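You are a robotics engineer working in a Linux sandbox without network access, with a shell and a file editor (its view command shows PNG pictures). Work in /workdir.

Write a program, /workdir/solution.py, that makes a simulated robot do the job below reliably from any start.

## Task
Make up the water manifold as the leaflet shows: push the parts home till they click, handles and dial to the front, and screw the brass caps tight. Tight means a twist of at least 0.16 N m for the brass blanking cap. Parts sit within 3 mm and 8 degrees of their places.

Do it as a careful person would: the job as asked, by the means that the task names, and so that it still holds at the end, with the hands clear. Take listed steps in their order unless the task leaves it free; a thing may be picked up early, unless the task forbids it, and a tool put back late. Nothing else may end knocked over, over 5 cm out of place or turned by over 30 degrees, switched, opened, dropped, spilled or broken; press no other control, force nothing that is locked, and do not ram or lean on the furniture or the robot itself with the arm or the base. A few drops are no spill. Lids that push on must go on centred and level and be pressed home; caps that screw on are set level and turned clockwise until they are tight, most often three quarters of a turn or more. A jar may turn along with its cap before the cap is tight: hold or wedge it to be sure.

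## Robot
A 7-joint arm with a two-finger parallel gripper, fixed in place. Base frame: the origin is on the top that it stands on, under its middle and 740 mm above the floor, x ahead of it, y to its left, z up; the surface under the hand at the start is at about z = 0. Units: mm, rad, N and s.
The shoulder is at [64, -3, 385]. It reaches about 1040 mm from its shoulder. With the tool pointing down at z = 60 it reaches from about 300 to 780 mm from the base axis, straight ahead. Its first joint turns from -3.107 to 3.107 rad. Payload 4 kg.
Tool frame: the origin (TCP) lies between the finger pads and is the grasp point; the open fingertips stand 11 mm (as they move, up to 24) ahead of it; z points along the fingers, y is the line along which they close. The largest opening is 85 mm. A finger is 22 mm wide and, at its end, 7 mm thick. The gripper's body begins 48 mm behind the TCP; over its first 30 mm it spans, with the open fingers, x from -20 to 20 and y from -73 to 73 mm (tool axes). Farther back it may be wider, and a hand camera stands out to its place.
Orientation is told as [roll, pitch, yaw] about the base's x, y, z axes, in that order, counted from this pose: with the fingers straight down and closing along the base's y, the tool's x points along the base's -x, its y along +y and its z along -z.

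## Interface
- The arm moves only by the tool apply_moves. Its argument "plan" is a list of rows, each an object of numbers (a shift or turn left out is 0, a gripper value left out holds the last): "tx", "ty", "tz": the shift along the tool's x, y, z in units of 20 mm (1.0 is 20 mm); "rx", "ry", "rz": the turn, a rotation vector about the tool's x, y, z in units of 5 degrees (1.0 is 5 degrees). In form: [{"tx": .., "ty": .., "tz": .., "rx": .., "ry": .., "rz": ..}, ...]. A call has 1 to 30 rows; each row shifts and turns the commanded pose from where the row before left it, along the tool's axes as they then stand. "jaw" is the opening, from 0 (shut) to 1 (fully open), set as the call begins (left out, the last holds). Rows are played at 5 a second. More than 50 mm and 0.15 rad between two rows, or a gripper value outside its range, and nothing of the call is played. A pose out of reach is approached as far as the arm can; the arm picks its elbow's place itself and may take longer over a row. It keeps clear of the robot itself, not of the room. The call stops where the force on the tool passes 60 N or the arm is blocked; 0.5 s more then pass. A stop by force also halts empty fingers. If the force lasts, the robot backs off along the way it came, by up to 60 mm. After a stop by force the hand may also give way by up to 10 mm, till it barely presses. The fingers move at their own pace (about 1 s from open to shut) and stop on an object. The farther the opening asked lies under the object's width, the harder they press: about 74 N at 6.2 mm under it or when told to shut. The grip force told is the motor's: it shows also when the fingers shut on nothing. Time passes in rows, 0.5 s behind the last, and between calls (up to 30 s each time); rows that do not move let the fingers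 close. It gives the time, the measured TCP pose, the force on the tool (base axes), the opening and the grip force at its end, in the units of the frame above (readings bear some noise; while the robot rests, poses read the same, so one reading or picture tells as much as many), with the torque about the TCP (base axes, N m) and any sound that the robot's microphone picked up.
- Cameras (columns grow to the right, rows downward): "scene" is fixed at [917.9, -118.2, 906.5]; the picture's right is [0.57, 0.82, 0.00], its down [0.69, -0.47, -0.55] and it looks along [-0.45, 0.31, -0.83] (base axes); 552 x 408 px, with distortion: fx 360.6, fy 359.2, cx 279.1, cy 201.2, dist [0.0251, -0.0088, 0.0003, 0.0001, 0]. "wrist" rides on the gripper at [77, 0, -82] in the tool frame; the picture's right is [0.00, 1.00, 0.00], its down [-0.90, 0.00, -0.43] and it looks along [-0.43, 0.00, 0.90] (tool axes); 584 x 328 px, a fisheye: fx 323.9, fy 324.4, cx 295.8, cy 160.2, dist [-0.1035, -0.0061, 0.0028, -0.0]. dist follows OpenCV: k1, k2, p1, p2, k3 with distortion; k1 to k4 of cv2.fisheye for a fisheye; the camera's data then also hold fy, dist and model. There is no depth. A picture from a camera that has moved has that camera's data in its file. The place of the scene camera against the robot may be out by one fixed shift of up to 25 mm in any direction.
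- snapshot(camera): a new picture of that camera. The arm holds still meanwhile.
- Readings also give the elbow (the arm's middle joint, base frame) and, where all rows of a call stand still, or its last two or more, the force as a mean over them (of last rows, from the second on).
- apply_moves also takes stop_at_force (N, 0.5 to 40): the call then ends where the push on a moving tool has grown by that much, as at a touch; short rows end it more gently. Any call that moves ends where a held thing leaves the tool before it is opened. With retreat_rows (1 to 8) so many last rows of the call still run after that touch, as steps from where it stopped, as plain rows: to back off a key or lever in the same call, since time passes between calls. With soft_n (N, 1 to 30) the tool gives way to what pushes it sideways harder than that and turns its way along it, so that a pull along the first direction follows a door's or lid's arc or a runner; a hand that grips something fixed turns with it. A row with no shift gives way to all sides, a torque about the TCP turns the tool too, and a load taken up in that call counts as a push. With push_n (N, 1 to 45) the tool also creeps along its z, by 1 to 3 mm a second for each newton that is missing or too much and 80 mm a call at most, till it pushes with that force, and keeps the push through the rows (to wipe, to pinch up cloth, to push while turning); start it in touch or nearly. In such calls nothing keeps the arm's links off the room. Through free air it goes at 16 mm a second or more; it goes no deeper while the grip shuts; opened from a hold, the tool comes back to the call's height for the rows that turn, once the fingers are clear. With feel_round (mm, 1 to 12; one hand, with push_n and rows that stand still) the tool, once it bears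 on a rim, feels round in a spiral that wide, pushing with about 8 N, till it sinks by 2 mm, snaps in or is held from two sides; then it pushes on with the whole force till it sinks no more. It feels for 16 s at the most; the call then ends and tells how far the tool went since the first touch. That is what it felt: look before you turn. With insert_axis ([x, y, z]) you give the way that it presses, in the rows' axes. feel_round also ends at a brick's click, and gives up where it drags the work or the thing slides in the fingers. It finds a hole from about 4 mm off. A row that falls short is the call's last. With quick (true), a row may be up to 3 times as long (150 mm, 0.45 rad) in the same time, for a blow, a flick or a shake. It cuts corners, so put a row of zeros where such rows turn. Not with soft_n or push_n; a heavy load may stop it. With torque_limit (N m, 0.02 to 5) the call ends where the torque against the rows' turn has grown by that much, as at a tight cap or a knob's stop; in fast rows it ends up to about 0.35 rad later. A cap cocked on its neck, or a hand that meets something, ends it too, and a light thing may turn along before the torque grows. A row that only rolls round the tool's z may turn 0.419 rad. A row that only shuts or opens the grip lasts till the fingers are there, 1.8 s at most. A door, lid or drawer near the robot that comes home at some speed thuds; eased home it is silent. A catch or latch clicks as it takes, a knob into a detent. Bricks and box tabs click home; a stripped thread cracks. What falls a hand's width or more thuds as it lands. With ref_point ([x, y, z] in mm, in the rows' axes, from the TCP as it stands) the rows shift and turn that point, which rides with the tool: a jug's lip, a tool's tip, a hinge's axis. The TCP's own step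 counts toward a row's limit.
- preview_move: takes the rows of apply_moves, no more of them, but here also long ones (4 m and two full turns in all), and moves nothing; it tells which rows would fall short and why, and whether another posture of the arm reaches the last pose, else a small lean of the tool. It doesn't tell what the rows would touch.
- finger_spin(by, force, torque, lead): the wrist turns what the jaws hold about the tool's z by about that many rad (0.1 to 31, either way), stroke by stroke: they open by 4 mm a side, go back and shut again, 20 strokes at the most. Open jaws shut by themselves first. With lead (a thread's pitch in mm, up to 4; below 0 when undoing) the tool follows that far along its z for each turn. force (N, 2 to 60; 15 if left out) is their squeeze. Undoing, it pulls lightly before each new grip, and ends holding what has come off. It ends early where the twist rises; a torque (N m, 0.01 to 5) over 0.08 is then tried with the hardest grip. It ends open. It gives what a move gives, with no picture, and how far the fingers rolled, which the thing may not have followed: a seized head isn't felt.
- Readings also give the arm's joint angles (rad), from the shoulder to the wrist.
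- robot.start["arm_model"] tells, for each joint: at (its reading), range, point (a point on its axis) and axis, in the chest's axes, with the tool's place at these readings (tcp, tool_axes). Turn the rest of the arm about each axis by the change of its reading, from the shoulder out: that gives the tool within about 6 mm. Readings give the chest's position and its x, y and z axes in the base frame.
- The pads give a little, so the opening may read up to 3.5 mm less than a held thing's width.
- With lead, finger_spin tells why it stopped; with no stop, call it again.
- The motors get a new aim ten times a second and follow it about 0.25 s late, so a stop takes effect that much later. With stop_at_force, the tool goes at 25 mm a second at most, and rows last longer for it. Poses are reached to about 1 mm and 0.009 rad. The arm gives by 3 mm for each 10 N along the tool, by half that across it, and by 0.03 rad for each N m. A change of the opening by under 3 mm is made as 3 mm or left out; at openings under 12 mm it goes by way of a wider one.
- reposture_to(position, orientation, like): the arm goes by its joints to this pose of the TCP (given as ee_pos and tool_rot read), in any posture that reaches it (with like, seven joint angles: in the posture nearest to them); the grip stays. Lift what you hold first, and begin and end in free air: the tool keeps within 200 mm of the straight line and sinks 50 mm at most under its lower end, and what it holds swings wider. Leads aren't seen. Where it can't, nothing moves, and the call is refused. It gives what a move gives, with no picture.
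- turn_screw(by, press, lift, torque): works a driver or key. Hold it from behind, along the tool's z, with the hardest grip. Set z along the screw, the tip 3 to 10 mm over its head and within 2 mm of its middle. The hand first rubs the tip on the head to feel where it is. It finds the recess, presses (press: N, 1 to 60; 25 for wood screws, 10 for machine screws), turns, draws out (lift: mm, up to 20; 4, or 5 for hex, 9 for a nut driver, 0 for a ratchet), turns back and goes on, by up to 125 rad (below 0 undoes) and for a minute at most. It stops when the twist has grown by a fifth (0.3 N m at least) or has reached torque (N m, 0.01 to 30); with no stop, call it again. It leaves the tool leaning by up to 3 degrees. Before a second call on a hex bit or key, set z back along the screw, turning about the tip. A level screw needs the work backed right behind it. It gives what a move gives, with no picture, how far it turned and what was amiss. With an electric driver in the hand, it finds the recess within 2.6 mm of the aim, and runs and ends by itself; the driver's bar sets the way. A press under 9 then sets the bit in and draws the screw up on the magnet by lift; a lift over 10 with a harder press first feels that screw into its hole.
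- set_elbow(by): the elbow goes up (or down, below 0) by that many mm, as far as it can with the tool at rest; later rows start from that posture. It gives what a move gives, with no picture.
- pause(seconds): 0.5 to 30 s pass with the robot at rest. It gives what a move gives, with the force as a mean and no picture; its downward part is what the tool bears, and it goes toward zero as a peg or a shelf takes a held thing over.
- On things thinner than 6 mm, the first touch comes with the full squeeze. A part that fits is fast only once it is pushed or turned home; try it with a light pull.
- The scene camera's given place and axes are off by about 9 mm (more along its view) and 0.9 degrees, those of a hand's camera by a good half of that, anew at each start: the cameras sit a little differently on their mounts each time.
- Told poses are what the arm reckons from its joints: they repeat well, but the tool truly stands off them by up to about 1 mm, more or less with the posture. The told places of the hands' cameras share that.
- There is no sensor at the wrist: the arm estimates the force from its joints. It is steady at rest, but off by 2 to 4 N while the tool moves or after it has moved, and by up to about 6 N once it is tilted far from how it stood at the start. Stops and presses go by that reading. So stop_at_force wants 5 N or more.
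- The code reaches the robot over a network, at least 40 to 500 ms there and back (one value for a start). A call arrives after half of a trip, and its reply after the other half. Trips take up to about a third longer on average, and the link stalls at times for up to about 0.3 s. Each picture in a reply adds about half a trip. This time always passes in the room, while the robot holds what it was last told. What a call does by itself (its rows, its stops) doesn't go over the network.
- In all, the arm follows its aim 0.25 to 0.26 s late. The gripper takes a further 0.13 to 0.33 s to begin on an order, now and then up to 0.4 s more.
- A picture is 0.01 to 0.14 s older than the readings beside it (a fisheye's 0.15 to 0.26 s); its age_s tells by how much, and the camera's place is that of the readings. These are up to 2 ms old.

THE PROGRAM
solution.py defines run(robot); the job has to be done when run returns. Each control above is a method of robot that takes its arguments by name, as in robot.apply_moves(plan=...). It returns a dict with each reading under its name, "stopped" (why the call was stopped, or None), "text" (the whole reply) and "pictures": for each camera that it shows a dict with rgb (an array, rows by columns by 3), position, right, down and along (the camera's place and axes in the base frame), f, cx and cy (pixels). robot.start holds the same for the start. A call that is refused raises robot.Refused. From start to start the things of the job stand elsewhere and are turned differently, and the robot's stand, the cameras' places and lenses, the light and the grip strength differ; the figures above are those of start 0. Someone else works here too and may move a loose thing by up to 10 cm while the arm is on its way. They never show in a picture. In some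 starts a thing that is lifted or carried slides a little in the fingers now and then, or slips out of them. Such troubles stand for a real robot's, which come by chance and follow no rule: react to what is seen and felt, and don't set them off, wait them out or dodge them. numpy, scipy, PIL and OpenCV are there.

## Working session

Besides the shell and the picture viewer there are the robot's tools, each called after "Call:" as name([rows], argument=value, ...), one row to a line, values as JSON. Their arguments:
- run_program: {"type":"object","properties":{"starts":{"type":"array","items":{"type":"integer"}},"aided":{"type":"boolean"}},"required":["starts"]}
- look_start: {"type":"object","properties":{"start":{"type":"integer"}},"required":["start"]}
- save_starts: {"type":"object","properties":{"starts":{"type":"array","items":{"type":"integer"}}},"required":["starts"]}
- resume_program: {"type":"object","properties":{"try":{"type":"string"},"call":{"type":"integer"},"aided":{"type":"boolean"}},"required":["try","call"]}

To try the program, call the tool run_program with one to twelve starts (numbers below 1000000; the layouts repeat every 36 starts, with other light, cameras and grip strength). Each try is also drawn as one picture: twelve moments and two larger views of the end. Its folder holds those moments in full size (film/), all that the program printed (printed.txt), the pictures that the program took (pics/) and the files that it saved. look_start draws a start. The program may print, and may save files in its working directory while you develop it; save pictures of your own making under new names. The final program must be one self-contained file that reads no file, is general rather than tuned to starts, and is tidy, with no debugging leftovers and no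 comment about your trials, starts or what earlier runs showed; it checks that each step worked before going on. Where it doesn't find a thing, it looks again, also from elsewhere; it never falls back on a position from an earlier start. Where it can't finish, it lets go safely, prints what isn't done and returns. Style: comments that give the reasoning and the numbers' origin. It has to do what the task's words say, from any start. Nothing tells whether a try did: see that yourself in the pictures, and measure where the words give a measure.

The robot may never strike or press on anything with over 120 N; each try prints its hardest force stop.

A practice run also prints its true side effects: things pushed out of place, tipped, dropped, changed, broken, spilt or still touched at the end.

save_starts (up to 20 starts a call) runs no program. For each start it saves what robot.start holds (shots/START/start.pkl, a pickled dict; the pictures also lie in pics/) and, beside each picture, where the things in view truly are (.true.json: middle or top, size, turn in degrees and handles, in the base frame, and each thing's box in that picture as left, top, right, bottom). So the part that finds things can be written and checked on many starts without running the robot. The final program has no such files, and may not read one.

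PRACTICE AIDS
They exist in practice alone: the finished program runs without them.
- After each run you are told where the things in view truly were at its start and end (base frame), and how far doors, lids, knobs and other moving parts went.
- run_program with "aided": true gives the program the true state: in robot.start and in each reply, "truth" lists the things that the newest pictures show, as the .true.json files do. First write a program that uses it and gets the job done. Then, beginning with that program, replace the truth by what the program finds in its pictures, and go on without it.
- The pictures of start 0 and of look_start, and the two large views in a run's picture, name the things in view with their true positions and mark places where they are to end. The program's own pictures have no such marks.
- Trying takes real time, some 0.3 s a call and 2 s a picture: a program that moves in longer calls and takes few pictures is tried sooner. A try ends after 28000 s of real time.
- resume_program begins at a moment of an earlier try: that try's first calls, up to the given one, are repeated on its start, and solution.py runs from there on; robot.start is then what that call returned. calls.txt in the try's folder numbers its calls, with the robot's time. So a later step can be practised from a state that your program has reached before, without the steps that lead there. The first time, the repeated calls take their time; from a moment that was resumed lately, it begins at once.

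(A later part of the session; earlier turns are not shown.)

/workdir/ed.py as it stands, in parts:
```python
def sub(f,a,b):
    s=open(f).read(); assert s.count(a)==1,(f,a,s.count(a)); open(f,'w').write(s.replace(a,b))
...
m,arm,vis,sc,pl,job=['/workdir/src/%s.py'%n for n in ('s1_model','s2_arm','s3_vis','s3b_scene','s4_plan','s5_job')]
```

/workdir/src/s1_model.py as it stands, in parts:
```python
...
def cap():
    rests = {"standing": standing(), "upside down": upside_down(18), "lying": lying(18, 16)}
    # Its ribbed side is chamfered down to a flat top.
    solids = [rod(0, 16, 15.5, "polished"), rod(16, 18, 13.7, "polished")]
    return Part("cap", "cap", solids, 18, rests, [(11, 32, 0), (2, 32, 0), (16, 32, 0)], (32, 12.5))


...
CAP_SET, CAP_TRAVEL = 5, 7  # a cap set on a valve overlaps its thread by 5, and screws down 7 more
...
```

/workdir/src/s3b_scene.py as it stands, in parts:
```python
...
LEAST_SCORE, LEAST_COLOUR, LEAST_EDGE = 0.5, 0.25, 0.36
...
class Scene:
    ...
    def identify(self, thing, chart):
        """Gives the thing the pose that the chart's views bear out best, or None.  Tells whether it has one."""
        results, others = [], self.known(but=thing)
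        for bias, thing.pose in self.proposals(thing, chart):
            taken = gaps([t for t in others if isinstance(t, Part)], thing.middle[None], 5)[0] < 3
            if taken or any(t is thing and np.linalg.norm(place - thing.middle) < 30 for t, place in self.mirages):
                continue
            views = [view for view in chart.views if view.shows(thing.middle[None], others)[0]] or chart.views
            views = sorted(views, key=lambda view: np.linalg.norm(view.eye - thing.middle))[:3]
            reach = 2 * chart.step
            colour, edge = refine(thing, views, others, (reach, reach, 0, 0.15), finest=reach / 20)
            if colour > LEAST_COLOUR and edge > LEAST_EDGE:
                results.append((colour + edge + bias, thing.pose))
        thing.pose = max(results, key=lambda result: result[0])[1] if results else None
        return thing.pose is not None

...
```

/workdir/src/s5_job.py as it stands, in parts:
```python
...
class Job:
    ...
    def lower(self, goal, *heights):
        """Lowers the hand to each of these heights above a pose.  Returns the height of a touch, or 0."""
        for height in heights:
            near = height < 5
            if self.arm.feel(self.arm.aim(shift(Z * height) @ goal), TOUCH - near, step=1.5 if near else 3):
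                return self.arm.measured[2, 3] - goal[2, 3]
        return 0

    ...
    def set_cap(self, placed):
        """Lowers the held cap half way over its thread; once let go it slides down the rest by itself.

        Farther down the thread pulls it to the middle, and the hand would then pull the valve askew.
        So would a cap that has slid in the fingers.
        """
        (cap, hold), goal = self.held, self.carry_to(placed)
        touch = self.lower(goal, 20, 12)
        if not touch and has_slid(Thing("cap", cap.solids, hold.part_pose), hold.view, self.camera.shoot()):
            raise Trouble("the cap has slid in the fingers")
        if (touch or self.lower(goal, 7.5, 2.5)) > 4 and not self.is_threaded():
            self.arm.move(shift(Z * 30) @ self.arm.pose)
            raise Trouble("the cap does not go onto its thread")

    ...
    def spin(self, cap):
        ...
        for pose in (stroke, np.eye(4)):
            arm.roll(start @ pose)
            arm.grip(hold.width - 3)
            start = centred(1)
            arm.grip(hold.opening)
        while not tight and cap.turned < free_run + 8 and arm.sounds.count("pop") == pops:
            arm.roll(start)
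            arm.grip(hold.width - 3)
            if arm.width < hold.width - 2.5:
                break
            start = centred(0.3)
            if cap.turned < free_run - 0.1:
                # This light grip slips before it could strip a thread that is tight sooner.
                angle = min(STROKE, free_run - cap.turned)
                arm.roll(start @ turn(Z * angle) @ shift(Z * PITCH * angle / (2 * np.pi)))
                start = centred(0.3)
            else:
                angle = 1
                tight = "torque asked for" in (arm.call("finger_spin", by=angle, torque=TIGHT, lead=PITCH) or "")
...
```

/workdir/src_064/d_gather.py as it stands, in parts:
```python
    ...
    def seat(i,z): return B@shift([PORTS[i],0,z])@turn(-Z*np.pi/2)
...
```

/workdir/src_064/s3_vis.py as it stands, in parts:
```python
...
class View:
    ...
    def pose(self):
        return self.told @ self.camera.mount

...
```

```bash
cd /workdir; cat src/s2_arm.py
```

```text
# ---------------------------------------------------------------------------- the arm

OPEN = 85
SHOULDER = np.array([60., 0, 385])      # where the first two joints' axes cross
UPPER_ARM, FOREARM = 421, 314
WRIST = 309                             # from the TCP back to the wrist's middle joint
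DOWN = np.diag([1., -1, -1, 1])         # fingers down, camera outwards: the last joint's middle
UPRIGHT = np.diag([-1., 1, -1])         # the tool's axes where its told orientation is zero
POLE = np.array([-58., 175])            # the robot keeps its elbow some 150 from this pole of its own
WIDEST_SWING = 1.3                      # of any joint but the last; the tool then keeps near the straight line
SPRING = 0.38                           # mm that the arm gives for each N of downward push


def fingertip(width):
    """How far the fingertips stand ahead of the TCP: the fingers swing on 57 mm links."""
    return 24.3 - 57.15 * (1 - np.cos(np.arcsin((width / 2 - 5.5) / 57.15)))


def hand_body():
    """Palm, body, camera and the arm's last links, in the tool frame."""
    return Thing("hand", [box((-20, -45, -88), (20, 45, -47)), rod(-140, -80, 38), rod(-355, -140, 45),
                          box((-52, -25, -116), (0, 25, -80)), box((30, -15, -111), (96, 15, -79)),
                          box((0, -48, -161), (78, 48, -136))], np.eye(4))


BODY_POINTS = np.concatenate([s.skin(14 if s.half[2] < 50 else 25) for s in hand_body().solids])
BODY_POINTS = BODY_POINTS[hand_body().distance(BODY_POINTS) > -0.1]


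@functools.lru_cache(maxsize=64)
def hand_points(width):
    """Points on the hand's surface at this opening, in the tool frame."""
    tip, half = fingertip(width), width / 2
    knots = [-90, -68, tip - 44, tip - 30, tip - 17, tip]
    knuckle = 60 + 0.14 * width
    points = []
    for z in spaced(-90, tip, 6):
        outer = np.interp(z, knots, [knuckle, knuckle, half + 29, half + 15, half + 9, half + 7])
        inner = np.interp(z, knots, [30, 30, half + 3, half, half, half])
        side = np.interp(z, knots, [20, 20, 19, 12, 11, 11])
        section = np.r_[lattice([-side, side], spaced(inner, outer - 8, 10), [z]),
                        lattice([-min(side, 14), 0, min(side, 14)], [outer], [z])]
        points += [section, section * [1, -1, 1]]
    return np.concatenate(points + [BODY_POINTS])


def tool_pose(reading):
    pose = shift(reading["ee_pos"])
    pose[:3, :3] = Rotation.from_euler("xyz", reading["tool_rot"]).as_matrix() @ UPRIGHT
    return pose


def lean_of(tool):
    return np.arccos(np.clip(-tool[2, 2], -1, 1))


def to_polar(pose):
    """A tool pose as the arm feels it: bearing, reach and height of the wrist, lean (2), spin."""
    wrist = pose[:3, 3] - WRIST * pose[:3, 2] - SHOULDER
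    bearing = np.arctan2(wrist[1], wrist[0])
    local = turn(-Z * bearing) @ pose
    lean = np.cross(-Z, local[:3, 2])
    lean *= np.arccos(np.clip(-local[2, 2], -1, 1)) / max(np.linalg.norm(lean), 1e-9)
    spin = yaw_of(DOWN @ turn(-lean) @ local)
    return np.array([bearing, np.hypot(*wrist[:2]), wrist[2], lean[0], lean[1], spin])


def from_polar(bearing, reach, height, lean_x, lean_y, spin):
    return (shift(SHOULDER) @ turn(Z * bearing) @ shift([reach, 0, height]) @ turn([lean_x, lean_y, 0])
            @ DOWN @ turn(Z * spin) @ shift(Z * WRIST))


def strain(pose):
    """How awkward a pose is for the arm with its elbow up: 0 is easy, inf is out of reach."""
    bearing, reach, height, _, _, spin = to_polar(pose)
    span = np.hypot(reach, height)
    # The elbow's range leaves the wrist 243 to 735 from the shoulder; beyond 1.75 rad to the
    # left the upper arm comes near the pole.
    if not 246 < span < 722 or reach < 150 or not -2.4 < bearing < 1.75:
        return np.inf
    slope = np.arctan2(height, reach) - np.arccos((FOREARM ** 2 + span ** 2 - UPPER_ARM ** 2) / (2 * FOREARM * span))
    forearm = np.array([np.cos(slope) * np.cos(bearing), np.cos(slope) * np.sin(bearing), np.sin(slope)])
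    bend = np.arccos(np.clip(forearm @ pose[:3, 2], -1, 1))
    if bend > 1.95:
        return np.inf
    elbow = SHOULDER + reach * heading(bearing) - FOREARM * forearm
    return (max(0, 290 - span) / 35 + max(0, 265 - span) / 4 + max(0, span - 680) / 40 + max(0, bend - 1.6) * 3
            + max(0, 0.35 - bend) * 3 + max(0, abs(spin) - 2) * 1.5 + max(0, bearing - 1.4) * 3
            + max(0, 160 - np.linalg.norm(elbow[:2] - POLE)) / 8)


class Joints:
    """The arm's kinematics, from the model that the robot gives at the start."""

    def __init__(self, start):
        model = start["arm_model"]
        chest = shift(start["chest position"])
        chest[:3, :3] = np.array(start["chest axes"]).T
        self.zero = np.array(model["at"])
        # The joints keep a little short of their ends; the elbow's last bit is needed close to the robot.
        self.range = np.array(model["range"]) + np.outer([0.06, 0.06, 0.06, 0.005, 0.06, 0.06, 0.06], [1, -1])
        self.points = carry(chest, np.array(model["point"]))
        self.axes = unit(np.array(model["axis"]) @ chest[:3, :3].T)
        axes = np.array(model["tool_axes"])
        self.tool = chest @ frame(model["tcp"], axes[2], axes[0])

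    def forward(self, angles):
        """The tool's pose, and a point on each joint's axis with the axes' directions."""
        moved, points, axes = np.eye(4), [], []
        for point, axis, angle in zip(self.points, self.axes, angles - self.zero):
            points.append(moved[:3, :3] @ point + moved[:3, 3])
            axes.append(moved[:3, :3] @ axis)
            step = turn(axis * angle)
            step[:3, 3] = point - step[:3, :3] @ point
            moved = moved @ step
        return moved @ self.tool, np.array(points), np.array(axes)

    def track(self, angles, path):
        """The joint angles at the end of a path, or None where the arm cannot follow it.

        Like the arm's controller this takes the least joint motion.
        """
        for goal in path:
            for _ in range(8):
                pose, points, axes = self.forward(angles)
                spin = cv2.Rodrigues(goal[:3, :3] @ pose[:3, :3].T)[0][:, 0]
                error = np.r_[(goal[:3, 3] - pose[:3, 3]) / 300, spin]
                if np.linalg.norm(error) < 0.004:
                    break
                jacobian = np.c_[np.cross(axes, pose[:3, 3] - points) / 300, axes].T
                step = jacobian.T @ np.linalg.solve(jacobian @ jacobian.T + 5e-4 * np.eye(6), error)
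                angles = np.clip(angles + step, *self.range.T)
            else:
                return None
        return angles

    def postures(self, pose, near):
        """Joint angles for a tool pose, the easiest first.  They differ in the elbow's swing and the wrist's flip.

        The last is the one to which rows would lead from the posture near.
        """
        wrist = pose[:3, 3] - WRIST * pose[:3, 2] - SHOULDER
        cosine = (wrist @ wrist - UPPER_ARM ** 2 - FOREARM ** 2) / (2 * UPPER_ARM * FOREARM)
        options = []
        for swing in np.arange(-3, 4) * 0.35:
            angles = np.array([0, 0, swing, np.arccos(np.clip(cosine, -1, 1)), 0, 0, 0])
            x, y, z = self.forward(angles)[1][5] - SHOULDER
            ahead = np.sqrt(max(wrist[:2] @ wrist[:2] - y * y, 0))
            angles[0] = np.arctan2(wrist[1], wrist[0]) - np.arctan2(y, ahead)
            angles[1] = np.arctan2(ahead, wrist[2]) - np.arctan2(x, z)
            # The wrist's three joints turn about the tool's -z, -y and -z.
            rest = self.forward(angles)[0][:3, :3].T @ pose[:3, :3]
            hand = np.array([np.arctan2(rest[1, 2], rest[0, 2]), np.arccos(np.clip(rest[2, 2], -1, 1)),
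                             np.arctan2(rest[2, 1], -rest[2, 0])])
            for wrist_angles in (-hand, wrap(hand * [-1, 1, -1] + [np.pi, 0, np.pi])):
                posture = np.r_[angles[:4], wrist_angles]
                # Short moves from there want room to the joints' ends and to the pole, and a bent wrist.
                cramped = np.maximum(0, np.abs(posture[4:]) - (1.5, 1.7, 2.3)).sum() + max(0, posture[0] - 1.2)
                cramped += max(0, 160 - np.linalg.norm(self.forward(angles)[1][3, :2] - POLE)) / 60
                cost = abs(swing) + 3 * cramped + 3 * max(0, 0.35 - hand[1]) + 0.25 * np.abs(posture - near).max()
                options.append((cost, posture))
        for _, posture in sorted(options, key=lambda option: option[0])[:9] + [(0, near)]:
            exact = self.track(np.clip(posture, *self.range.T), [pose])
            if exact is not None:
                yield exact


def link_points(points):
    """Points along the upper arm and the forearm, which are about 50 mm in radius."""
    return np.r_[np.linspace(points[2], points[3], 6), np.linspace(points[3], points[5], 9)]


def mishap(stopped):
    """The error for a move that was stopped.  The robot's own limits only rule out that one way."""
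    return (NoWay if "out of reach" in stopped or "robot's body" in stopped else Trouble)(stopped)


class Arm:
    """Moves the tool clear of the known things, and keeps count of the commanded pose."""

    def __init__(self, robot, obstacles):
        self.robot, self.obstacles = robot, obstacles
        self.joints = Joints(robot.start)
        self.reading = robot.start
        self.pose = tool_pose(self.reading)
        self.opening = OPEN
        self.load = None            # points of a held part, in the tool frame
        self.sounds = ""            # the names of all that was heard, one after the other

    @property
    def measured(self):
        return tool_pose(self.reading)

    @property
    def angles(self):
        return np.array(self.reading["joint angles"])

    @property
    def force(self):
        return np.array(self.reading["ft_force"])

    @property
    def width(self):
        return self.reading["gripper_width"]

    def call(self, control, **arguments):
        try:
            self.reading = getattr(self.robot, control)(**arguments)
        except self.robot.Refused as refusal:
            raise Refusal(f"{control} was refused: {refusal}")
        self.sounds += str(self.reading.get("heard") or "")
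        return self.reading["stopped"]

    def play(self, path, **options):
        """Plays up to 30 poses as rows.  Returns why the call stopped early, or None."""
        rows = []
        for a, b in zip([self.pose] + path, path):
            move, spin = difference(a, b)
            values = np.r_[move / 20, spin / (5 * DEG)]
            rows.append(dict(zip(("tx", "ty", "tz", "rx", "ry", "rz"), values.tolist())))
        stopped = self.call("apply_moves", plan=rows, **options)
        self.pose = path[-1]
        if not stopped and "out of reach" in self.reading["text"]:
            stopped = "out of reach"
        if stopped:
            self.pose = self.measured
        elif "push_n" in options:
            # The tool has crept on by itself, and is held back by what it pushes on.
            self.pose = shift(-Z * SPRING * self.force[2]) @ self.measured
        return stopped

    def move(self, goal, step=30):
        """A short straight move that is expected to meet nothing."""
        self.follow(straight(self.pose, goal, step))

    def feel(self, goal, force, step=5):
        """A slow straight move that ends at a touch.  Tells whether there was one."""
        path = straight(self.pose, goal, step)
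        for first in range(0, len(path), 30):
            stopped = self.play(path[first:first + 30], stop_at_force=force)
            if stopped and "as much as was asked" not in stopped:
                raise Trouble(stopped)
            if stopped:
                return True
        return False

    def aim(self, goal):
        """What to command to get to a goal farther on: the joints' friction holds the tool off by up to 2 mm."""
        return shift((self.pose - self.measured)[:3, 3].clip(-2, 2)) @ goal

    def swing(self, goal, posture, splits=3):
        """Takes the tool to a pose by turning each joint evenly to its angle in the posture.

        The robot refuses a wide swing or picks a way of its own for it, so that is made in pieces.
        Rows will do for a small piece that it refuses, as it does near its pole.
        """
        if np.abs(posture - self.angles)[:6].max() < WIDEST_SWING:
            orientation = Rotation.from_matrix(goal[:3, :3] @ UPRIGHT).as_euler("xyz")
            with contextlib.suppress(Refusal):
                stopped = self.call("reposture_to", position=goal[:3, 3].tolist(), orientation=orientation.tolist(),
                                    like=posture.tolist())
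                self.pose = self.measured if stopped else goal
                if stopped:
                    raise mishap(stopped)
                return
        if not splits:
            return self.move(goal)
        half_way = (self.angles + posture) / 2
        self.swing(self.joints.forward(half_way)[0], half_way, splits - 1)
        self.swing(goal, posture, splits - 1)

    def roll(self, goal):
        """Turns the tool about its own axis by the last joint alone, so that the others do not shake it."""
        self.swing(goal, self.angles - np.eye(7)[6] * difference(self.measured, goal)[1][2])

    def grip(self, opening):
        if abs(opening - self.opening) > 0.5:
            self.opening = opening
            self.play([self.pose], jaw=min(opening / OPEN, 1))

    def follow(self, path):
        """Plays a path that is expected to meet nothing."""
        for first in range(0, len(path), 30):
            stopped = self.play(path[first:first + 30])
            if stopped:
                raise mishap(stopped)
        move, spin = difference(self.pose, self.measured)
        if np.linalg.norm(move) > 6 or np.linalg.norm(spin) > 0.05:
            self.pose = self.measured
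            raise Trouble("the tool fell short of its pose")

    def clearance(self, poses, opening, load=None, ignore=(), limit=30):
        """For each tool pose the least gap between the things and the hand with its load."""
        points = hand_points(opening) if load is None else np.r_[hand_points(opening), load]
        things = [t for t in self.obstacles() if t not in ignore]
        return gaps(things, carry(np.array(poses), points), limit).min(-1)

    @staticmethod
    def hop(poses, points, things, margin):
        """Lifts a row of poses into the lowest arch on which the points pass over the things, or gives None."""
        points = carry(np.array(poses), points)
        lifts = np.maximum(0, margin - points[..., 2].min(-1))
        for _ in range(24):
            raised = points + lifts[:, None, None] * Z
            blocked = gaps(things, raised, margin).min(-1) < margin
            if not blocked.any():
                return [shift(Z * lift) @ pose for lift, pose in zip(lifts, poses)]
            # The neighbours of a blocked pose rise too, since the hand sweeps what lies between.
            lifts += 18 * (np.convolve(blocked, [1, 1, 1])[1:-1] > 0)
            lifts = np.minimum(np.maximum.accumulate(lifts), np.maximum.accumulate(lifts[::-1])[::-1])
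        return None

    def can_swing(self, angles, posture, points, things, margin):
        """Whether the hand's points and the arm's links stay clear on the even way between two postures."""
        count = int(np.abs(posture - angles) @ (24, 24, 12, 18, 8, 10, 4)) + 2       # the hand then steps by some 30 mm
        tools, places, _ = map(np.array, zip(*map(self.joints.forward, np.linspace(angles, posture, count))))
        links = gaps([t for t in things if t.name != "stand"], np.array([link_points(p) for p in places]), 70).min(-1)
        elbow = np.minimum(np.linalg.norm(places[:, 3, :2] - POLE, axis=1), 130)
        points = carry(tools[1:], points)
        # An arm that stands too near to something may still move away from it.
        return (links.min() >= links[0] and elbow.min() >= elbow[0]
                and points[..., 2].min() > margin and gaps(things, points, margin).min() >= margin)

    def swings(self, angles, arch, *room):
        """Poses with their postures that lead to the arch's end: at once if that is free, else by way of its middle."""
        postures = self.joints.postures(arch[-1], angles)
        for posture in itertools.islice(postures, 2) if len(arch) > 1 else postures:
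            if self.can_swing(angles, posture, *room):
                return [(arch[-1], posture)]
        if len(arch) == 1:
            raise NoWay("the arm has no free way")
        first = self.swings(angles, arch[:len(arch) // 2], *room)
        return first + self.swings(first[-1][1], arch[len(arch) // 2:], *room)

    def plan(self, start, angles, goal, opening, load=None, ignore=()):
        """A free way up, round the robot's axis and down: its top at the start, its swings, its last posture.

        The long part goes by the joints, since rows would let the elbow sag and the wrist flip over.
        """
        points = hand_points(opening) if load is None else np.r_[hand_points(opening), load]
        things = [t for t in self.obstacles() if t not in ignore]
        a, b = to_polar(start), to_polar(goal)
        change = np.abs(b - a)
        length = change[0] * max(a[1], b[1]) + np.hypot(*change[1:3]) + 150 * np.hypot(*change[3:5])
        count = int(max(length / 42, (np.linalg.norm(change[3:]) + change[0]) / 0.16)) + 2
        # A higher arch leaves room for the wrist to flip over; a closer one gets out of a tight corner.
        for height, margin in ((20, 13), (60, 13), (10, 7)):
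            arch = self.hop([from_polar(*p) for p in np.linspace(a, b, count)], points, things, height)
            if arch is None:
                continue
            up, down = straight(start, arch[0], 25), straight(arch[-1], goal, 25)
            at_top = self.joints.track(angles, up)
            room = self.clearance([start] + up + down, opening, ignore=ignore, limit=1)
            if at_top is None or room.min() < min(room[0], 0):
                continue
            with contextlib.suppress(NoWay):
                swings = self.swings(at_top, arch[1:], points, things, margin)
                at_goal = self.joints.track(swings[-1][1], down)
                if at_goal is not None:
                    return arch[0], swings, at_goal
        raise NoWay("the arm has no free way")

    def go(self, goal, opening=None):
        """Travels to a pose over whatever stands between.  An empty hand takes the opening on the way."""
        width = self.width if opening is None else max(opening, self.width)
        top, swings, _ = self.plan(self.pose, self.angles, goal, width, self.load)
        if top[2, 3] > self.pose[2, 3] + 1:
            self.move(top)
        if opening is not None:
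            self.grip(opening)
        for pose, posture in swings:
            self.swing(pose, posture)
        if goal[2, 3] < self.pose[2, 3] - 1:
            self.move(goal)
```

```bash
cd /workdir; cat t85.py; cat e14.py; cat ed.py; cat src/d_wrap.py
```

```text
# cap releases: heights and offsets
import re,glob,pickle,sys,numpy as np
def P(l): return np.array(eval(re.search(r' p=(\[.*?\])',l).group(1)))
def F(l): return np.array(eval(re.search(r' F=(\[.*?\])',l).group(1)))
def w(l): return float(re.search(r' w=([\d.]+)',l).group(1))
rows=[]
for f in sorted(sum([glob.glob('runs/%s*/log.txt'%p) for p in sys.argv[1:]],[])):
    L=open(f).read().splitlines()
    for i,l in enumerate(L):
        if 'set_cap' in l and 'snapshot' in l:
            pk=[x for x in L[:i] if "'jaw': 0.0}" in x][-1]
            rest=L[i+1:i+16]
            rel=[k for k,x in enumerate(rest) if "'jaw': 0.5" in x and 'apply' in x]
            if not rel or any(x.startswith('>>') for x in rest[:rel[0]]): continue
            r=rest[rel[0]-1]
            g=[x for x in L[i:i+90] if "'jaw': 0.34" in x]
            if len(g)<3: continue
            c=np.mean([P(x) for x in g[2:8]],0)
            ws=[w(x) for x in g]
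            rows.append((f.split('/')[1],l.split()[0],P(r)[2]-P(pk)[2],P(r)-c,F(r),min(ws),max(ws),'touch' if 'asked' in r else '',' thud' if any('thud' in x for x in rest) else ''))
for r in rows:
    dz=r[2]-(152 if r[2]<170 else 182)
    if r[5]<30.3 or '-v' in sys.argv or dz>3.2: print(r[0],r[1],'dz %.1f'%dz,r[3].round(1),r[4],r[5],r[6],r[7],r[8])
dz=np.array([r[2]-(152 if r[2]<170 else 182) for r in rows]); print(len(rows),np.percentile(dz,[0,5,25,50,75,95,100]).round(1),'touches',sum(r[7]!='' for r in rows))
print('min widths',np.percentile([r[5] for r in rows if r[5]>30],[0,5,50,100]))
def cap_now(rb):
    t=rb.r.snapshot(camera='wrist')['truth']
    c=[x for x in t if 'cap' in x['name'] and abs(x['centre'][0]-419)<15 and abs(x['centre'][1]-117)<15 and x['centre'][2]>170]
    return (np.array(c[0]['centre'])-[419,117,191]).astype(int).tolist()+[c[0]['tilt']] if c else None
def exp(job,rb):
    arm=job.arm; arm.opening=0; rng=np.random.default_rng(SEED); cap=job.parts[9]; log=open('trials.txt','w')
    arm.move(shift(Z*5)@arm.pose); arm.move(shift([2,1,0])@arm.pose); arm.move(shift(-Z*7)@arm.pose); arm.grip(44)
    arm.move(shift(Z*40)@arm.pose); cap.pose=cap.seat.copy(); cap.seated=True
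    hold=job.planner.screwing(cap); base=shift(Z*3)@hold.tool@turn(Z*0.8); job.take_top(cap,hold); flung=0
    for k in range(N):
        job.planner.tried=[]
        arm.roll(base); arm.grip(0); arm.roll(base@turn(-Z*0.8)); arm.grip(44); arm.roll(base); arm.grip(0); t0=arm.measured
        if arm.feel(shift(Z*12)@t0,10,step=1.5) and arm.force[2]<-4:
            log.write('stuck\n'); arm.move(t0); arm.grip(44); continue
        a=rng.uniform(0,6.28); r=rng.uniform(*RAD); dz=rng.uniform(*DZ)
        goal=shift(r*heading(a)+Z*dz)@t0
        arm.move(arm.aim(shift(Z*8)@goal)); f0=arm.force; touch=arm.feel(arm.aim(goal),6,step=1.5)
        off=(arm.measured-t0)[:3,3]; before=cap_now(rb); df=arm.force-f0; s0=len(arm.sounds)
        arm.grip(44.6); after=cap_now(rb)
        log.write('%d r=%.1f dz=%.1f off=%s true=%s dF=%s touch=%d -> %s %s\n'%(k,np.hypot(*off[:2]),off[2],off.round(1).tolist(),before,df.round(1).tolist(),touch,after,arm.sounds[s0:])); log.flush()
        if after!=[0,0,0,0]:
            flung+=1; arm.move(shift(Z*60)@arm.pose); cap.pose=None if after is None else cap.seat.copy(); cap.seated=after is not None
            for _ in range(8):
                if not cap.seated:
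                    job.persist(job.bring,cap)
                    if cap.seated and cap_now(rb) is None: cap.pose=None; cap.seated=False; log.write('flung again\n')
            job.take_top(cap,hold)
    _print('flung',flung,arm.sounds)
SEED=1; RAD=(0.5,3); DZ=(1.5,5); N=60
def sub(f,a,b):
    s=open(f).read(); assert s.count(a)==1,(f,a,s.count(a)); open(f,'w').write(s.replace(a,b))
def block(f,a,b,new):
    s=open(f).read(); assert s.count(a)==1,(f,a); i=s.index(a); j=s.index(b,i+1) if b else len(s); open(f,'w').write(s[:i]+new+s[j:])
m,arm,vis,sc,pl,job=['/workdir/src/%s.py'%n for n in ('s1_model','s2_arm','s3_vis','s3b_scene','s4_plan','s5_job')]


# ---- dev only: logging
import time, traceback, pickle
class Proxy:
    def __init__(s, robot):
        s.r=robot; s.Refused=robot.Refused; s.start=robot.start; s.n=0; s.shots=[]; s.last=robot.start; s.log=open('log.txt','w'); s.truth=None
    def __getattr__(s,name):
        f=getattr(s.r,name)
        def g(**k):
            s.n+=1; rep=f(**k)
            if name=='snapshot':
                p=dict(rep['pictures']['wrist']); p['png']=cv2.imencode('.png',np.asarray(p.pop('rgb'))[:,:,::-1])[1]
                who=[f.name for f in traceback.extract_stack()[:-1] if f.name not in('shoot','look','g','persist','run','mount','<module>','_run','inner')]
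                s.shots.append(dict(label='/'.join(who[-2:]),pic=p,width=s.last['gripper_width'],truth=rep.get('truth'),n=s.n)); s.truth=rep.get('truth')
                s.log.write('#%d snapshot %d %s\n'%(s.n,len(s.shots)-1,s.shots[-1]['label']))
            elif 'ee_pos' in rep:
                s.last=rep; o={a:b for a,b in k.items() if a!='plan'}
                s.log.write('#%d %.1f %s%s %s p=%s F=%s w=%.1f q=%s %s %s\n'%(s.n,rep['t'],name,len(k['plan']) if 'plan' in k else '',o or '',rep['ee_pos'],rep['ft_force'],rep['gripper_width'],np.round(rep['joint angles'],1).tolist(),rep.get('heard') or '',rep['stopped'] or ('OUT OF REACH' if 'out of reach' in rep['text'] else '')))
            s.log.flush()
            return rep
        return g
_print=print; RESUMED=False
def run(robot):
    global print
    rb=Proxy(robot); job=Job(rb); short=[]
    def print(*a):
        m=' '.join(map(str,a)); rb.log.write('>> '+m+'\n')
        if not m.startswith(' ') or 'press' in m and RESUMED: _print('#%d'%rb.n,m[:250])
    poses=[]
    shoot=job.camera.shoot
    def logged():
        v=shoot(); poses.append([(t.name,t.pose,getattr(t,'seated',0)) for t in job.scene.fixtures+job.parts]); return v
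    job.camera.shoot=logged
    try:
        job.run(); print('DONE t=%.0f cpu=%.0f pics=%d'%(rb.last['t'],time.process_time(),len(rb.shots)))
    except Trouble:
        print('not done:',', '.join(p.name for p in job.parts if p not in job.done))
    except Exception:
        _print(traceback.format_exc()[-900:])
    finally:
        pickle.dump(dict(shots=rb.shots,poses=poses,mount=job.camera.mount,in_tool=job.camera.in_tool,wood=job.camera.wood,start={k:v for k,v in rb.start.items() if k!='pictures'}),open('data.pkl','wb'))
```

```bash
cd /workdir; cp -r src src_066; grep -n "TOUCH\b" src/s1_model.py src/s4_plan.py | head; grep -n "CAP_TRAVEL\|CAP_SET" src/s1_model.py src/s4_plan.py
python - <<'E'
from ed import *
sub(job,'''        Farther down the thread pulls it to the middle, and the hand would then pull the valve askew.
        So would a cap that has slid in the fingers.
''','''        Higher up it may wedge on the thread's edge and spring off.  Farther down the thread pulls it to
        the middle, and the hand would then pull the valve askew.  So would a cap that has slid in the fingers.
''')
sub(job,"self.lower(goal, 7.5, 2.5))","self.lower(goal, 7.5, 2.5, 2))")
sub(job,'''            if arm.width < hold.width - 2.5:
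                break
''','''            # The pads give 1.3 mm on a cap, and empty jaws get to within 0.6 mm of their order.
            if arm.width < hold.width - 1.85:
                break
''')
sub(sc,'''            if colour > LEAST_COLOUR and edge > LEAST_EDGE:
                cap.pose[:2, 3] = cap.seat[:2, 3]
                return cap.seat[2, 3] - cap.pose[2, 3]
''','''            depth = cap.seat[2, 3] - cap.pose[2, 3]
            # The valve's bare thread is of brass too, but it ends 7 mm under a tight cap's top.
            if colour > LEAST_COLOUR and edge > LEAST_EDGE and depth < CAP_TRAVEL + 3.5:
                cap.pose[:2, 3] = cap.seat[:2, 3]
                return depth
''')
E
sed -n '/^def valve/,/^def coupler/p;/^def cap/,/^def gauge/p' src/s1_model.py; ./mk.sh src/d_wrap.py
```

```text
src/s4_plan.py:8:TOUCH = 7               # a push that is surely a touch: the force reading drifts by up to 4 N
src/s1_model.py:335:CAP_SET, CAP_TRAVEL = 5, 7  # a cap set on a valve overlaps its thread by 5, and screws down 7 more
def valve(colour):
    # Its flat brass end mirrors the lamps, so that may show in any colour.
    solids = [rod(0.8, 3.3, 10.5, "dark"), rod(3.3, 19, 13.5, "white"), rod(19, 48, 12.7, "white"),
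              rod(48, 53.5, 13, colour), rod(53.5, 57.5, 14, "white"), rod(57.5, 67.9, 12.2, "brass"),
              rod(67.9, 68, 12.2, "plain"), rod(12, 18.5, 7.3, colour, X, (0, 0, 40.5)),
              box((18.5, -15.3, 35), (26, 15.3, 46), colour)]
    # As a rule it rolls until one end of its lever meets the bench.  On the lever's flat it may tip either way.
    rests = {"lying": lying(68, 13.8, 3), "rolled over": lying(68, 13.8, 177), "lever up": lying(68, 13.8, 90),
             "standing": standing(), "upside down": upside_down(68), "on its lever": lying(68, 26, -90),
             "tipped to its foot": lying(68, 23.8, -90, 21.5), "tipped to its thread": lying(68, 28.4, -90, -32)}
    pinches = [(40.5, 41, 6.5), (18, 27, 0), (5, 27, 0), (62, 28, 0)]
    return Part("valve", colour + " valve", solids, 68, rests, pinches, (24, 9.5))


def coupler():
def cap():
    rests = {"standing": standing(), "upside down": upside_down(18), "lying": lying(18, 16)}
    # Its ribbed side is chamfered down to a flat top.
    solids = [rod(0, 16, 15.5, "polished"), rod(16, 18, 13.7, "polished")]
    return Part("cap", "cap", solids, 18, rests, [(11, 32, 0), (2, 32, 0), (16, 32, 0)], (32, 12.5))


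def gauge():
2275 solution.py
```

```bash
cd /workdir; sed -i 's/but it ends 7 mm under a tight/but it ends 6 mm under a tight/' src/s3b_scene.py; ./mk.sh src/d_wrap.py; awk 'length>120' src/s*.py
```

```text
2275 solution.py
```

Call:
run_program(starts=[242,243,244,245,246,247,248,249,250,251])

```text
start 242: the program ran to its end; ended at 1877 s after 738 calls; force stops 0; side effects: none; picture: runs/083_start242/film.png
truly, at the start (base frame, mm): long copper pipe middle [298.0, 20.0, 54.0], turned -90.0 degrees; short copper pipe middle [298.0, -124.0, 39.0], turned -90.0 degrees; long copper pipe middle [298.0, -28.0, 54.0], turned -90.0 degrees; short copper pipe middle [298.0, -76.0, 39.0], turned -90.0 degrees; blue service valve middle [342.0, -460.0, 14.0], turned 139.0 degrees; red service valve middle [95.0, -699.0, 14.0], turned 10.0 degrees; green service valve middle [185.0, -670.0, 14.0], turned -25.0 degrees; brass blanking cap middle [207.0, -543.0, 9.0], turned -95.0 degrees; brass blanking cap middle [249.0, -623.0, 9.0], turned -179.0 degrees; brass blanking cap middle [251.0, -766.0, 9.0], turned -47.0 degrees; straight coupler middle [332.0, -273.0, 13.0], turned 143.0 degrees; test gauge middle [355.0, -102.0, 12.0], turned 146.0 degrees
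truly, at the end (base frame, mm): long copper pipe middle [213.0, -353.0, 97.0], turned -162.0 degrees; long copper pipe middle [213.0, -221.0, 97.0], turned -140.0 degrees; short copper pipe middle [213.0, -287.0, 82.0], turned -139.0 degrees; blue service valve middle [206.0, -221.0, 153.0], turned -91.0 degrees; red service valve middle [206.0, -287.0, 123.0], turned -89.0 degrees; green service valve middle [206.0, -353.0, 153.0], turned -91.0 degrees; brass blanking cap middle [213.0, -287.0, 154.0], turned 110.0 degrees; brass blanking cap middle [213.0, -221.0, 184.0], turned 14.0 degrees; brass blanking cap middle [213.0, -353.0, 184.0], turned 141.0 degrees; straight coupler middle [213.0, -419.0, 117.0], turned -130.0 degrees; test gauge middle [213.0, -419.0, 167.0], turned -90.0 degrees; manifold leaflet middle [529.0, -291.0, 133.0], turned -90.0 degrees
#738 DONE t=1876 cpu=216 pics=67

start 243: the program ran to its end; ended at 2514 s after 1023 calls; force stops 0; side effects: none; picture: runs/083_start243/film.png
truly, at the start (base frame, mm): long copper pipe middle [298.0, 520.0, 54.0], turned -90.0 degrees; short copper pipe middle [298.0, 376.0, 39.0], turned -90.0 degrees; long copper pipe middle [298.0, 472.0, 54.0], turned -90.0 degrees; short copper pipe middle [298.0, 424.0, 39.0], turned -90.0 degrees; blue service valve middle [141.0, -179.0, 14.0], turned 55.0 degrees; red service valve middle [300.0, 164.0, 14.0], turned 22.0 degrees; green service valve middle [344.0, -81.0, 14.0], turned -125.0 degrees; brass blanking cap middle [276.0, -33.0, 9.0], turned 9.0 degrees; brass blanking cap middle [251.0, -166.0, 9.0], turned -87.0 degrees; brass blanking cap middle [235.0, -276.0, 9.0], turned 130.0 degrees; straight coupler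 middle [435.0, 440.0, 13.0], turned 158.0 degrees; test gauge middle [238.0, 368.0, 48.0], turned -11.0 degrees; manifold leaflet middle [540.0, 172.0, 133.0], turned -96.0 degrees
truly, at the end (base frame, mm): long copper pipe middle [213.0, 147.0, 97.0], turned -123.0 degrees; short copper pipe middle [213.0, 213.0, 82.0], turned -159.0 degrees; long copper pipe middle [213.0, 279.0, 97.0], turned -102.0 degrees; short copper pipe middle [213.0, 81.0, 82.0], turned -166.0 degrees; blue service valve middle [206.0, 279.0, 153.0], turned -90.0 degrees; red service valve middle [206.0, 213.0, 123.0], turned -88.0 degrees; green service valve middle [206.0, 147.0, 153.0], turned -91.0 degrees; brass blanking cap middle [213.0, 213.0, 154.0], turned -110.0 degrees; brass blanking cap middle [213.0, 279.0, 184.0], turned -168.0 degrees; brass blanking cap middle [213.0, 147.0, 184.0], turned 123.0 degrees; straight coupler middle [213.0, 81.0, 117.0], turned -4.0 degrees; test gauge middle [213.0, 81.0, 167.0], turned -90.0 degrees; manifold leaflet middle [540.0, 172.0, 133.0], turned -96.0 degrees
#72 trouble: the held thing left the tool; the commanded pose is now the measured one
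#98 trouble: the held thing left the tool; the commanded pose is now the measured one
#731 trouble: the held thing left the tool; the commanded pose is now the measured one
#814 trouble: the cap does not go onto its thread
#1023 DONE t=2513 cpu=356 pics=117

start 244: the program ran to its end; ended at 1965 s after 819 calls; force stops 0; side effects: none; picture: runs/083_start244/film.png
truly, at the start (base frame, mm): long copper pipe middle [267.0, 154.0, 54.0], turned -45.0 degrees; short copper pipe middle [369.0, 52.0, 39.0], turned -45.0 degrees; long copper pipe middle [301.0, 120.0, 54.0], turned -45.0 degrees; short copper pipe middle [335.0, 86.0, 39.0], turned -45.0 degrees; blue service valve middle [870.0, -269.0, 14.0], turned -126.0 degrees; red service valve middle [727.0, -265.0, 14.0], turned -51.0 degrees; green service valve middle [490.0, -531.0, 14.0], turned 92.0 degrees; brass blanking cap middle [650.0, -208.0, 9.0], turned 11.0 degrees; brass blanking cap middle [568.0, -383.0, 9.0], turned 121.0 degrees; brass blanking cap middle [771.0, -507.0, 9.0], turned 68.0 degrees; straight coupler middle [442.0, 237.0, 13.0], turned -64.0 degrees; test gauge middle [386.0, 120.0, 12.0], turned 59.0 degrees
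truly, at the end (base frame, mm): long copper pipe middle [378.0, -76.0, 97.0], turned -94.0 degrees; long copper pipe middle [471.0, -170.0, 97.0], turned -86.0 degrees; short copper pipe middle [424.0, -123.0, 82.0], turned -74.0 degrees; blue service valve middle [373.0, -81.0, 153.0], turned -43.0 degrees; red service valve middle [420.0, -128.0, 123.0], turned -43.0 degrees; green service valve middle [466.0, -174.0, 153.0], turned -48.0 degrees; brass blanking cap middle [424.0, -123.0, 154.0], turned -166.0 degrees; brass blanking cap middle [377.0, -76.0, 184.0], turned -38.0 degrees; brass blanking cap middle [471.0, -170.0, 184.0], turned -63.0 degrees; straight coupler middle [518.0, -216.0, 117.0], turned -126.0 degrees; test gauge middle [518.0, -216.0, 167.0], turned -45.0 degrees; manifold leaflet middle [699.0, 21.0, 133.0], turned -38.0 degrees
#221 trouble: the held thing left the tool; the commanded pose is now the measured one
#509 trouble: the cap has slid in the fingers
#819 DONE t=1965 cpu=249 pics=77

start 245: the program ran to its end; ended at 2101 s after 905 calls; force stops 0; side effects: none; picture: runs/083_start245/film.png
truly, at the start (base frame, mm): long copper pipe middle [720.0, 298.0, 54.0], turned -135.0 degrees; short copper pipe middle [618.0, 197.0, 39.0], turned -135.0 degrees; long copper pipe middle [686.0, 264.0, 54.0], turned -135.0 degrees; short copper pipe middle [652.0, 231.0, 39.0], turned -135.0 degrees; blue service valve middle [305.0, 186.0, 14.0], turned 81.0 degrees; red service valve middle [241.0, 95.0, 14.0], turned 56.0 degrees; green service valve middle [364.0, -73.0, 14.0], turned -157.0 degrees; brass blanking cap middle [222.0, -95.0, 9.0], turned -147.0 degrees; brass blanking cap middle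 [238.0, -173.0, 9.0], turned 49.0 degrees; straight coupler middle [615.0, 123.0, 13.0], turned -63.0 degrees; test gauge middle [761.0, 188.0, 12.0], turned 91.0 degrees
truly, at the end (base frame, mm): long copper pipe middle [489.0, 188.0, 97.0], turned -146.0 degrees; short copper pipe middle [443.0, 141.0, 82.0], turned -143.0 degrees; long copper pipe middle [396.0, 95.0, 97.0], turned -154.0 degrees; blue service valve middle [484.0, 193.0, 153.0], turned -134.0 degrees; red service valve middle [438.0, 146.0, 123.0], turned -135.0 degrees; green service valve middle [391.0, 99.0, 153.0], turned -135.0 degrees; brass blanking cap middle [489.0, 188.0, 184.0], turned 71.0 degrees; brass blanking cap middle [443.0, 141.0, 154.0], turned 150.0 degrees; brass blanking cap middle [396.0, 95.0, 184.0], turned 97.0 degrees; straight coupler middle [349.0, 48.0, 117.0], turned -50.0 degrees; test gauge middle [349.0, 48.0, 167.0], turned -135.0 degrees; manifold leaflet middle [620.0, -126.0, 133.0], turned -131.0 degrees
#405 trouble: the jaws closed to 0 mm, which is not the cap
#447 trouble: the held thing left the tool; the commanded pose is now the measured one
#905 DONE t=2101 cpu=273 pics=96

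start 246: the program ran to its end; ended at 2088 s after 819 calls; force stops 0; side effects: none; picture: runs/083_start246/film.png
truly, at the start (base frame, mm): long copper pipe middle [197.0, 225.0, 54.0], turned -45.0 degrees; short copper pipe middle [298.0, 123.0, 39.0], turned -45.0 degrees; long copper pipe middle [230.0, 191.0, 54.0], turned -45.0 degrees; short copper pipe middle [264.0, 157.0, 39.0], turned -45.0 degrees; blue service valve middle [471.0, -419.0, 14.0], turned -115.0 degrees; red service valve middle [644.0, -445.0, 14.0], turned -169.0 degrees; green service valve middle [449.0, 20.0, 14.0], turned -177.0 degrees; brass blanking cap middle [634.0, -118.0, 9.0], turned -37.0 degrees; brass blanking cap middle [557.0, -367.0, 9.0], turned -37.0 degrees; brass blanking cap middle [754.0, -302.0, 9.0], turned -178.0 degrees; straight coupler middle [373.0, 92.0, 13.0], turned 102.0 degrees; test gauge middle [225.0, -34.0, 17.0], turned -27.0 degrees; manifold leaflet middle [569.0, 197.0, 133.0], turned -38.0 degrees
truly, at the end (base frame, mm): long copper pipe middle [307.0, -6.0, 97.0], turned -103.0 degrees; long copper pipe middle [400.0, -99.0, 97.0], turned -112.0 degrees; short copper pipe middle [354.0, -52.0, 82.0], turned -60.0 degrees; blue service valve middle [302.0, -10.0, 153.0], turned -46.0 degrees; red service valve middle [349.0, -57.0, 123.0], turned -44.0 degrees; green service valve middle [395.0, -104.0, 153.0], turned -45.0 degrees; brass blanking cap middle [400.0, -99.0, 184.0], turned 142.0 degrees; brass blanking cap middle [354.0, -52.0, 154.0], turned 175.0 degrees; brass blanking cap middle [307.0, -6.0, 184.0], turned -49.0 degrees; straight coupler middle [447.0, -146.0, 117.0], turned -114.0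 degrees; test gauge middle [447.0, -146.0, 167.0], turned -43.0 degrees; manifold leaflet middle [569.0, 197.0, 133.0], turned -38.0 degrees
#216 trouble: the held thing left the tool; the commanded pose is now the measured one
#819 DONE t=2088 cpu=282 pics=78

start 247: the program ran to its end; ended at 2091 s after 859 calls; force stops 0; side effects: none; picture: runs/083_start247/film.png
truly, at the start (base frame, mm): long copper pipe middle [720.0, 298.0, 54.0], turned -135.0 degrees; short copper pipe middle [618.0, 197.0, 39.0], turned -135.0 degrees; long copper pipe middle [686.0, 264.0, 54.0], turned -135.0 degrees; short copper pipe middle [652.0, 231.0, 39.0], turned -135.0 degrees; blue service valve middle [265.0, 98.0, 14.0], turned 172.0 degrees; red service valve middle [117.0, -163.0, 14.0], turned 57.0 degrees; green service valve middle [341.0, 160.0, 14.0], turned 85.0 degrees; brass blanking cap middle [422.0, -9.0, 9.0], turned -39.0 degrees; brass blanking cap middle [211.0, -160.0, 9.0], turned -140.0 degrees; brass blanking cap middle [169.0, -332.0, 9.0], turned -153.0 degrees; straight coupler middle [549.0, 113.0, 13.0], turned 172.0 degrees; test gauge middle [647.0, 140.0, 12.0], turned 115.0 degrees; manifold leaflet middle [617.0, -122.0, 133.0], turned -129.0 degrees
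truly, at the end (base frame, mm): long copper pipe middle [396.0, 95.0, 97.0], turned -134.0 degrees; short copper pipe middle [349.0, 48.0, 82.0], turned -139.0 degrees; long copper pipe middle [489.0, 188.0, 97.0], turned -129.0 degrees; short copper pipe middle [443.0, 141.0, 82.0], turned -132.0 degrees; blue service valve middle [485.0, 193.0, 153.0], turned -136.0 degrees; red service valve middle [438.0, 146.0, 123.0], turned -133.0 degrees; green service valve middle [391.0, 100.0, 153.0], turned -136.0 degrees; brass blanking cap middle [489.0, 188.0, 184.0], turned -179.0 degrees; brass blanking cap middle [443.0, 141.0, 154.0], turned 107.0 degrees; brass blanking cap middle [396.0, 95.0, 184.0], turned 117.0 degrees; straight coupler middle [349.0, 48.0, 117.0], turned -47.0 degrees; test gauge middle [349.0, 48.0, 167.0], turned -136.0 degrees; manifold leaflet middle [617.0, -122.0, 133.0], turned -129.0 degrees
#153 trouble: stopped in row 6: the held thing left the tool; the commanded pose is now the measured one
#859 DONE t=2091 cpu=314 pics=81

start 248: the program ran to its end; ended at 1748 s after 746 calls; force stops 0; side effects: none; picture: runs/083_start248/film.png
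truly, at the start (base frame, mm): long copper pipe middle [298.0, 20.0, 54.0], turned -90.0 degrees; short copper pipe middle [298.0, -124.0, 39.0], turned -90.0 degrees; long copper pipe middle [298.0, -28.0, 54.0], turned -90.0 degrees; short copper pipe middle [298.0, -76.0, 39.0], turned -90.0 degrees; blue service valve middle [198.0, -547.0, 14.0], turned 143.0 degrees; red service valve middle [60.0, -464.0, 14.0], turned 29.0 degrees; green service valve middle [63.0, -636.0, 14.0], turned -38.0 degrees; brass blanking cap middle [300.0, -531.0, 9.0], turned -58.0 degrees; brass blanking cap middle [292.0, -640.0, 9.0], turned 49.0 degrees; brass blanking cap middle [155.0, -702.0, 9.0], turned 83.0 degrees; straight coupler middle [314.0, -301.0, 13.0], turned -156.0 degrees; test gauge middle [425.0, -38.0, 12.0], turned 126.0 degrees
truly, at the end (base frame, mm): long copper pipe middle [213.0, -221.0, 97.0], turned -151.0 degrees; long copper pipe middle [213.0, -353.0, 97.0], turned -151.0 degrees; short copper pipe middle [213.0, -287.0, 82.0], turned -120.0 degrees; blue service valve middle [206.0, -221.0, 153.0], turned -89.0 degrees; red service valve middle [206.0, -287.0, 123.0], turned -91.0 degrees; green service valve middle [206.0, -353.0, 153.0], turned -90.0 degrees; brass blanking cap middle [213.0, -287.0, 154.0], turned 130.0 degrees; brass blanking cap middle [213.0, -221.0, 184.0], turned -123.0 degrees; brass blanking cap middle [213.0, -353.0, 184.0], turned -77.0 degrees; straight coupler middle [213.0, -419.0, 117.0], turned -168.0 degrees; test gauge middle [213.0, -419.0, 167.0], turned -91.0 degrees; manifold leaflet middle [492.0, -382.0, 133.0], turned -98.0 degrees
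#746 DONE t=1748 cpu=212 pics=68

start 249: the program ran to its end; ended at 2169 s after 819 calls; force stops 0; side effects: none; picture: runs/083_start249/film.png
truly, at the start (base frame, mm): long copper pipe middle [298.0, 20.0, 54.0], turned -90.0 degrees; short copper pipe middle [298.0, -124.0, 39.0], turned -90.0 degrees; long copper pipe middle [298.0, -28.0, 54.0], turned -90.0 degrees; short copper pipe middle [298.0, -76.0, 39.0], turned -90.0 degrees; blue service valve middle [170.0, -818.0, 14.0], turned 144.0 degrees; red service valve middle [92.0, -529.0, 14.0], turned 175.0 degrees; green service valve middle [463.0, -592.0, 14.0], turned -162.0 degrees; brass blanking cap middle [287.0, -549.0, 9.0], turned -52.0 degrees; brass blanking cap middle [353.0, -627.0, 9.0], turned -118.0 degrees; brass blanking cap middle [232.0, -736.0, 9.0], turned -84.0 degrees; straight coupler middle [368.0, 51.0, 13.0], turned 13.0 degrees; test gauge middle [381.0, 154.0, 12.0], turned 64.0 degrees; manifold leaflet middle [456.0, -293.0, 133.0], turned -95.0 degrees
truly, at the end (base frame, mm): 
#193 trouble: the held thing left the tool; the commanded pose is now the measured one
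#535 trouble: the held thing left the tool; the commanded pose is now the measured one
#819 DONE t=2168 cpu=264 pics=83

start 250: the program ran to its end; ended at 1830 s after 768 calls; force stops 0; side effects: none; picture: runs/083_start250/film.png
truly, at the start (base frame, mm): long copper pipe middle [298.0, 20.0, 54.0], turned -90.0 degrees; short copper pipe middle [298.0, -124.0, 39.0], turned -90.0 degrees; long copper pipe middle [298.0, -28.0, 54.0], turned -90.0 degrees; short copper pipe middle [298.0, -76.0, 39.0], turned -90.0 degrees; blue service valve middle [342.0, -617.0, 14.0], turned -165.0 degrees; red service valve middle [434.0, -647.0, 14.0], turned -150.0 degrees; green service valve middle [89.0, -661.0, 14.0], turned 119.0 degrees; brass blanking cap middle [210.0, -563.0, 9.0], turned -125.0 degrees; brass blanking cap middle [134.0, -590.0, 9.0], turned -33.0 degrees; brass blanking cap middle [384.0, -731.0, 9.0], turned -149.0 degrees; straight coupler middle [87.0, -356.0, 13.0], turned 74.0 degrees; test gauge middle [429.0, 28.0, 12.0], turned 15.0 degrees
truly, at the end (base frame, mm): long copper pipe middle [213.0, -353.0, 97.0], turned -155.0 degrees; long copper pipe middle [213.0, -221.0, 97.0], turned -138.0 degrees; short copper pipe middle [213.0, -287.0, 82.0], turned -128.0 degrees; blue service valve middle [206.0, -222.0, 153.0], turned -86.0 degrees; red service valve middle [206.0, -287.0, 123.0], turned -88.0 degrees; green service valve middle [206.0, -353.0, 153.0], turned -88.0 degrees; brass blanking cap middle [213.0, -287.0, 154.0], turned 70.0 degrees; brass blanking cap middle [213.0, -221.0, 184.0], turned 172.0 degrees; brass blanking cap middle [213.0, -353.0, 184.0], turned 48.0 degrees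; straight coupler middle [213.0, -419.0, 117.0], turned -15.0 degrees; test gauge middle [213.0, -419.0, 167.0], turned -91.0 degrees; manifold leaflet middle [513.0, -288.0, 133.0], turned -95.0 degrees
#768 DONE t=1830 cpu=228 pics=71

start 251: the program ran to its end; ended at 2379 s after 894 calls; force stops 0; side effects: none; picture: runs/083_start251/film.png
truly, at the start (base frame, mm): long copper pipe middle [720.0, 298.0, 54.0], turned -135.0 degrees; short copper pipe middle [618.0, 197.0, 39.0], turned -135.0 degrees; long copper pipe middle [686.0, 264.0, 54.0], turned -135.0 degrees; short copper pipe middle [652.0, 231.0, 39.0], turned -135.0 degrees; blue service valve middle [409.0, -55.0, 14.0], turned 84.0 degrees; red service valve middle [156.0, -67.0, 14.0], turned 105.0 degrees; green service valve middle [521.0, 88.0, 14.0], turned 101.0 degrees; brass blanking cap middle [320.0, -102.0, 9.0], turned -157.0 degrees; brass blanking cap middle [338.0, -234.0, 9.0], turned -128.0 degrees; brass blanking cap middle [198.0, -299.0, 9.0], turned 124.0 degrees; straight coupler middle [320.0, 187.0, 13.0], turned 32.0 degrees; test gauge middle [671.0, 180.0, 12.0], turned 133.0 degrees; manifold leaflet middle [654.0, -79.0, 133.0], turned -128.0 degrees
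truly, at the end (base frame, mm): long copper pipe middle [489.0, 188.0, 97.0], turned -146.0 degrees; long copper pipe middle [396.0, 95.0, 97.0], turned -137.0 degrees; short copper pipe middle [443.0, 141.0, 82.0], turned -148.0 degrees; blue service valve middle [485.0, 193.0, 153.0], turned -136.0 degrees; red service valve middle [438.0, 146.0, 123.0], turned -133.0 degrees; green service valve middle [391.0, 99.0, 153.0], turned -134.0 degrees; brass blanking cap middle [443.0, 141.0, 154.0], turned 66.0 degrees; brass blanking cap middle [489.0, 188.0, 184.0], turned 109.0 degrees; brass blanking cap middle [396.0, 95.0, 184.0], turned 20.0 degrees; straight coupler middle [349.0, 48.0, 117.0], turned -101.0 degrees; test gauge middle [349.0, 48.0, 167.0], turned -134.0 degrees; manifold leaflet middle [654.0, -79.0, 133.0], turned -128.0 degrees
#449 trouble: the cap has slid in the fingers
#592 trouble: the cap has slid in the fingers
#894 DONE t=2378 cpu=290 pics=85
```

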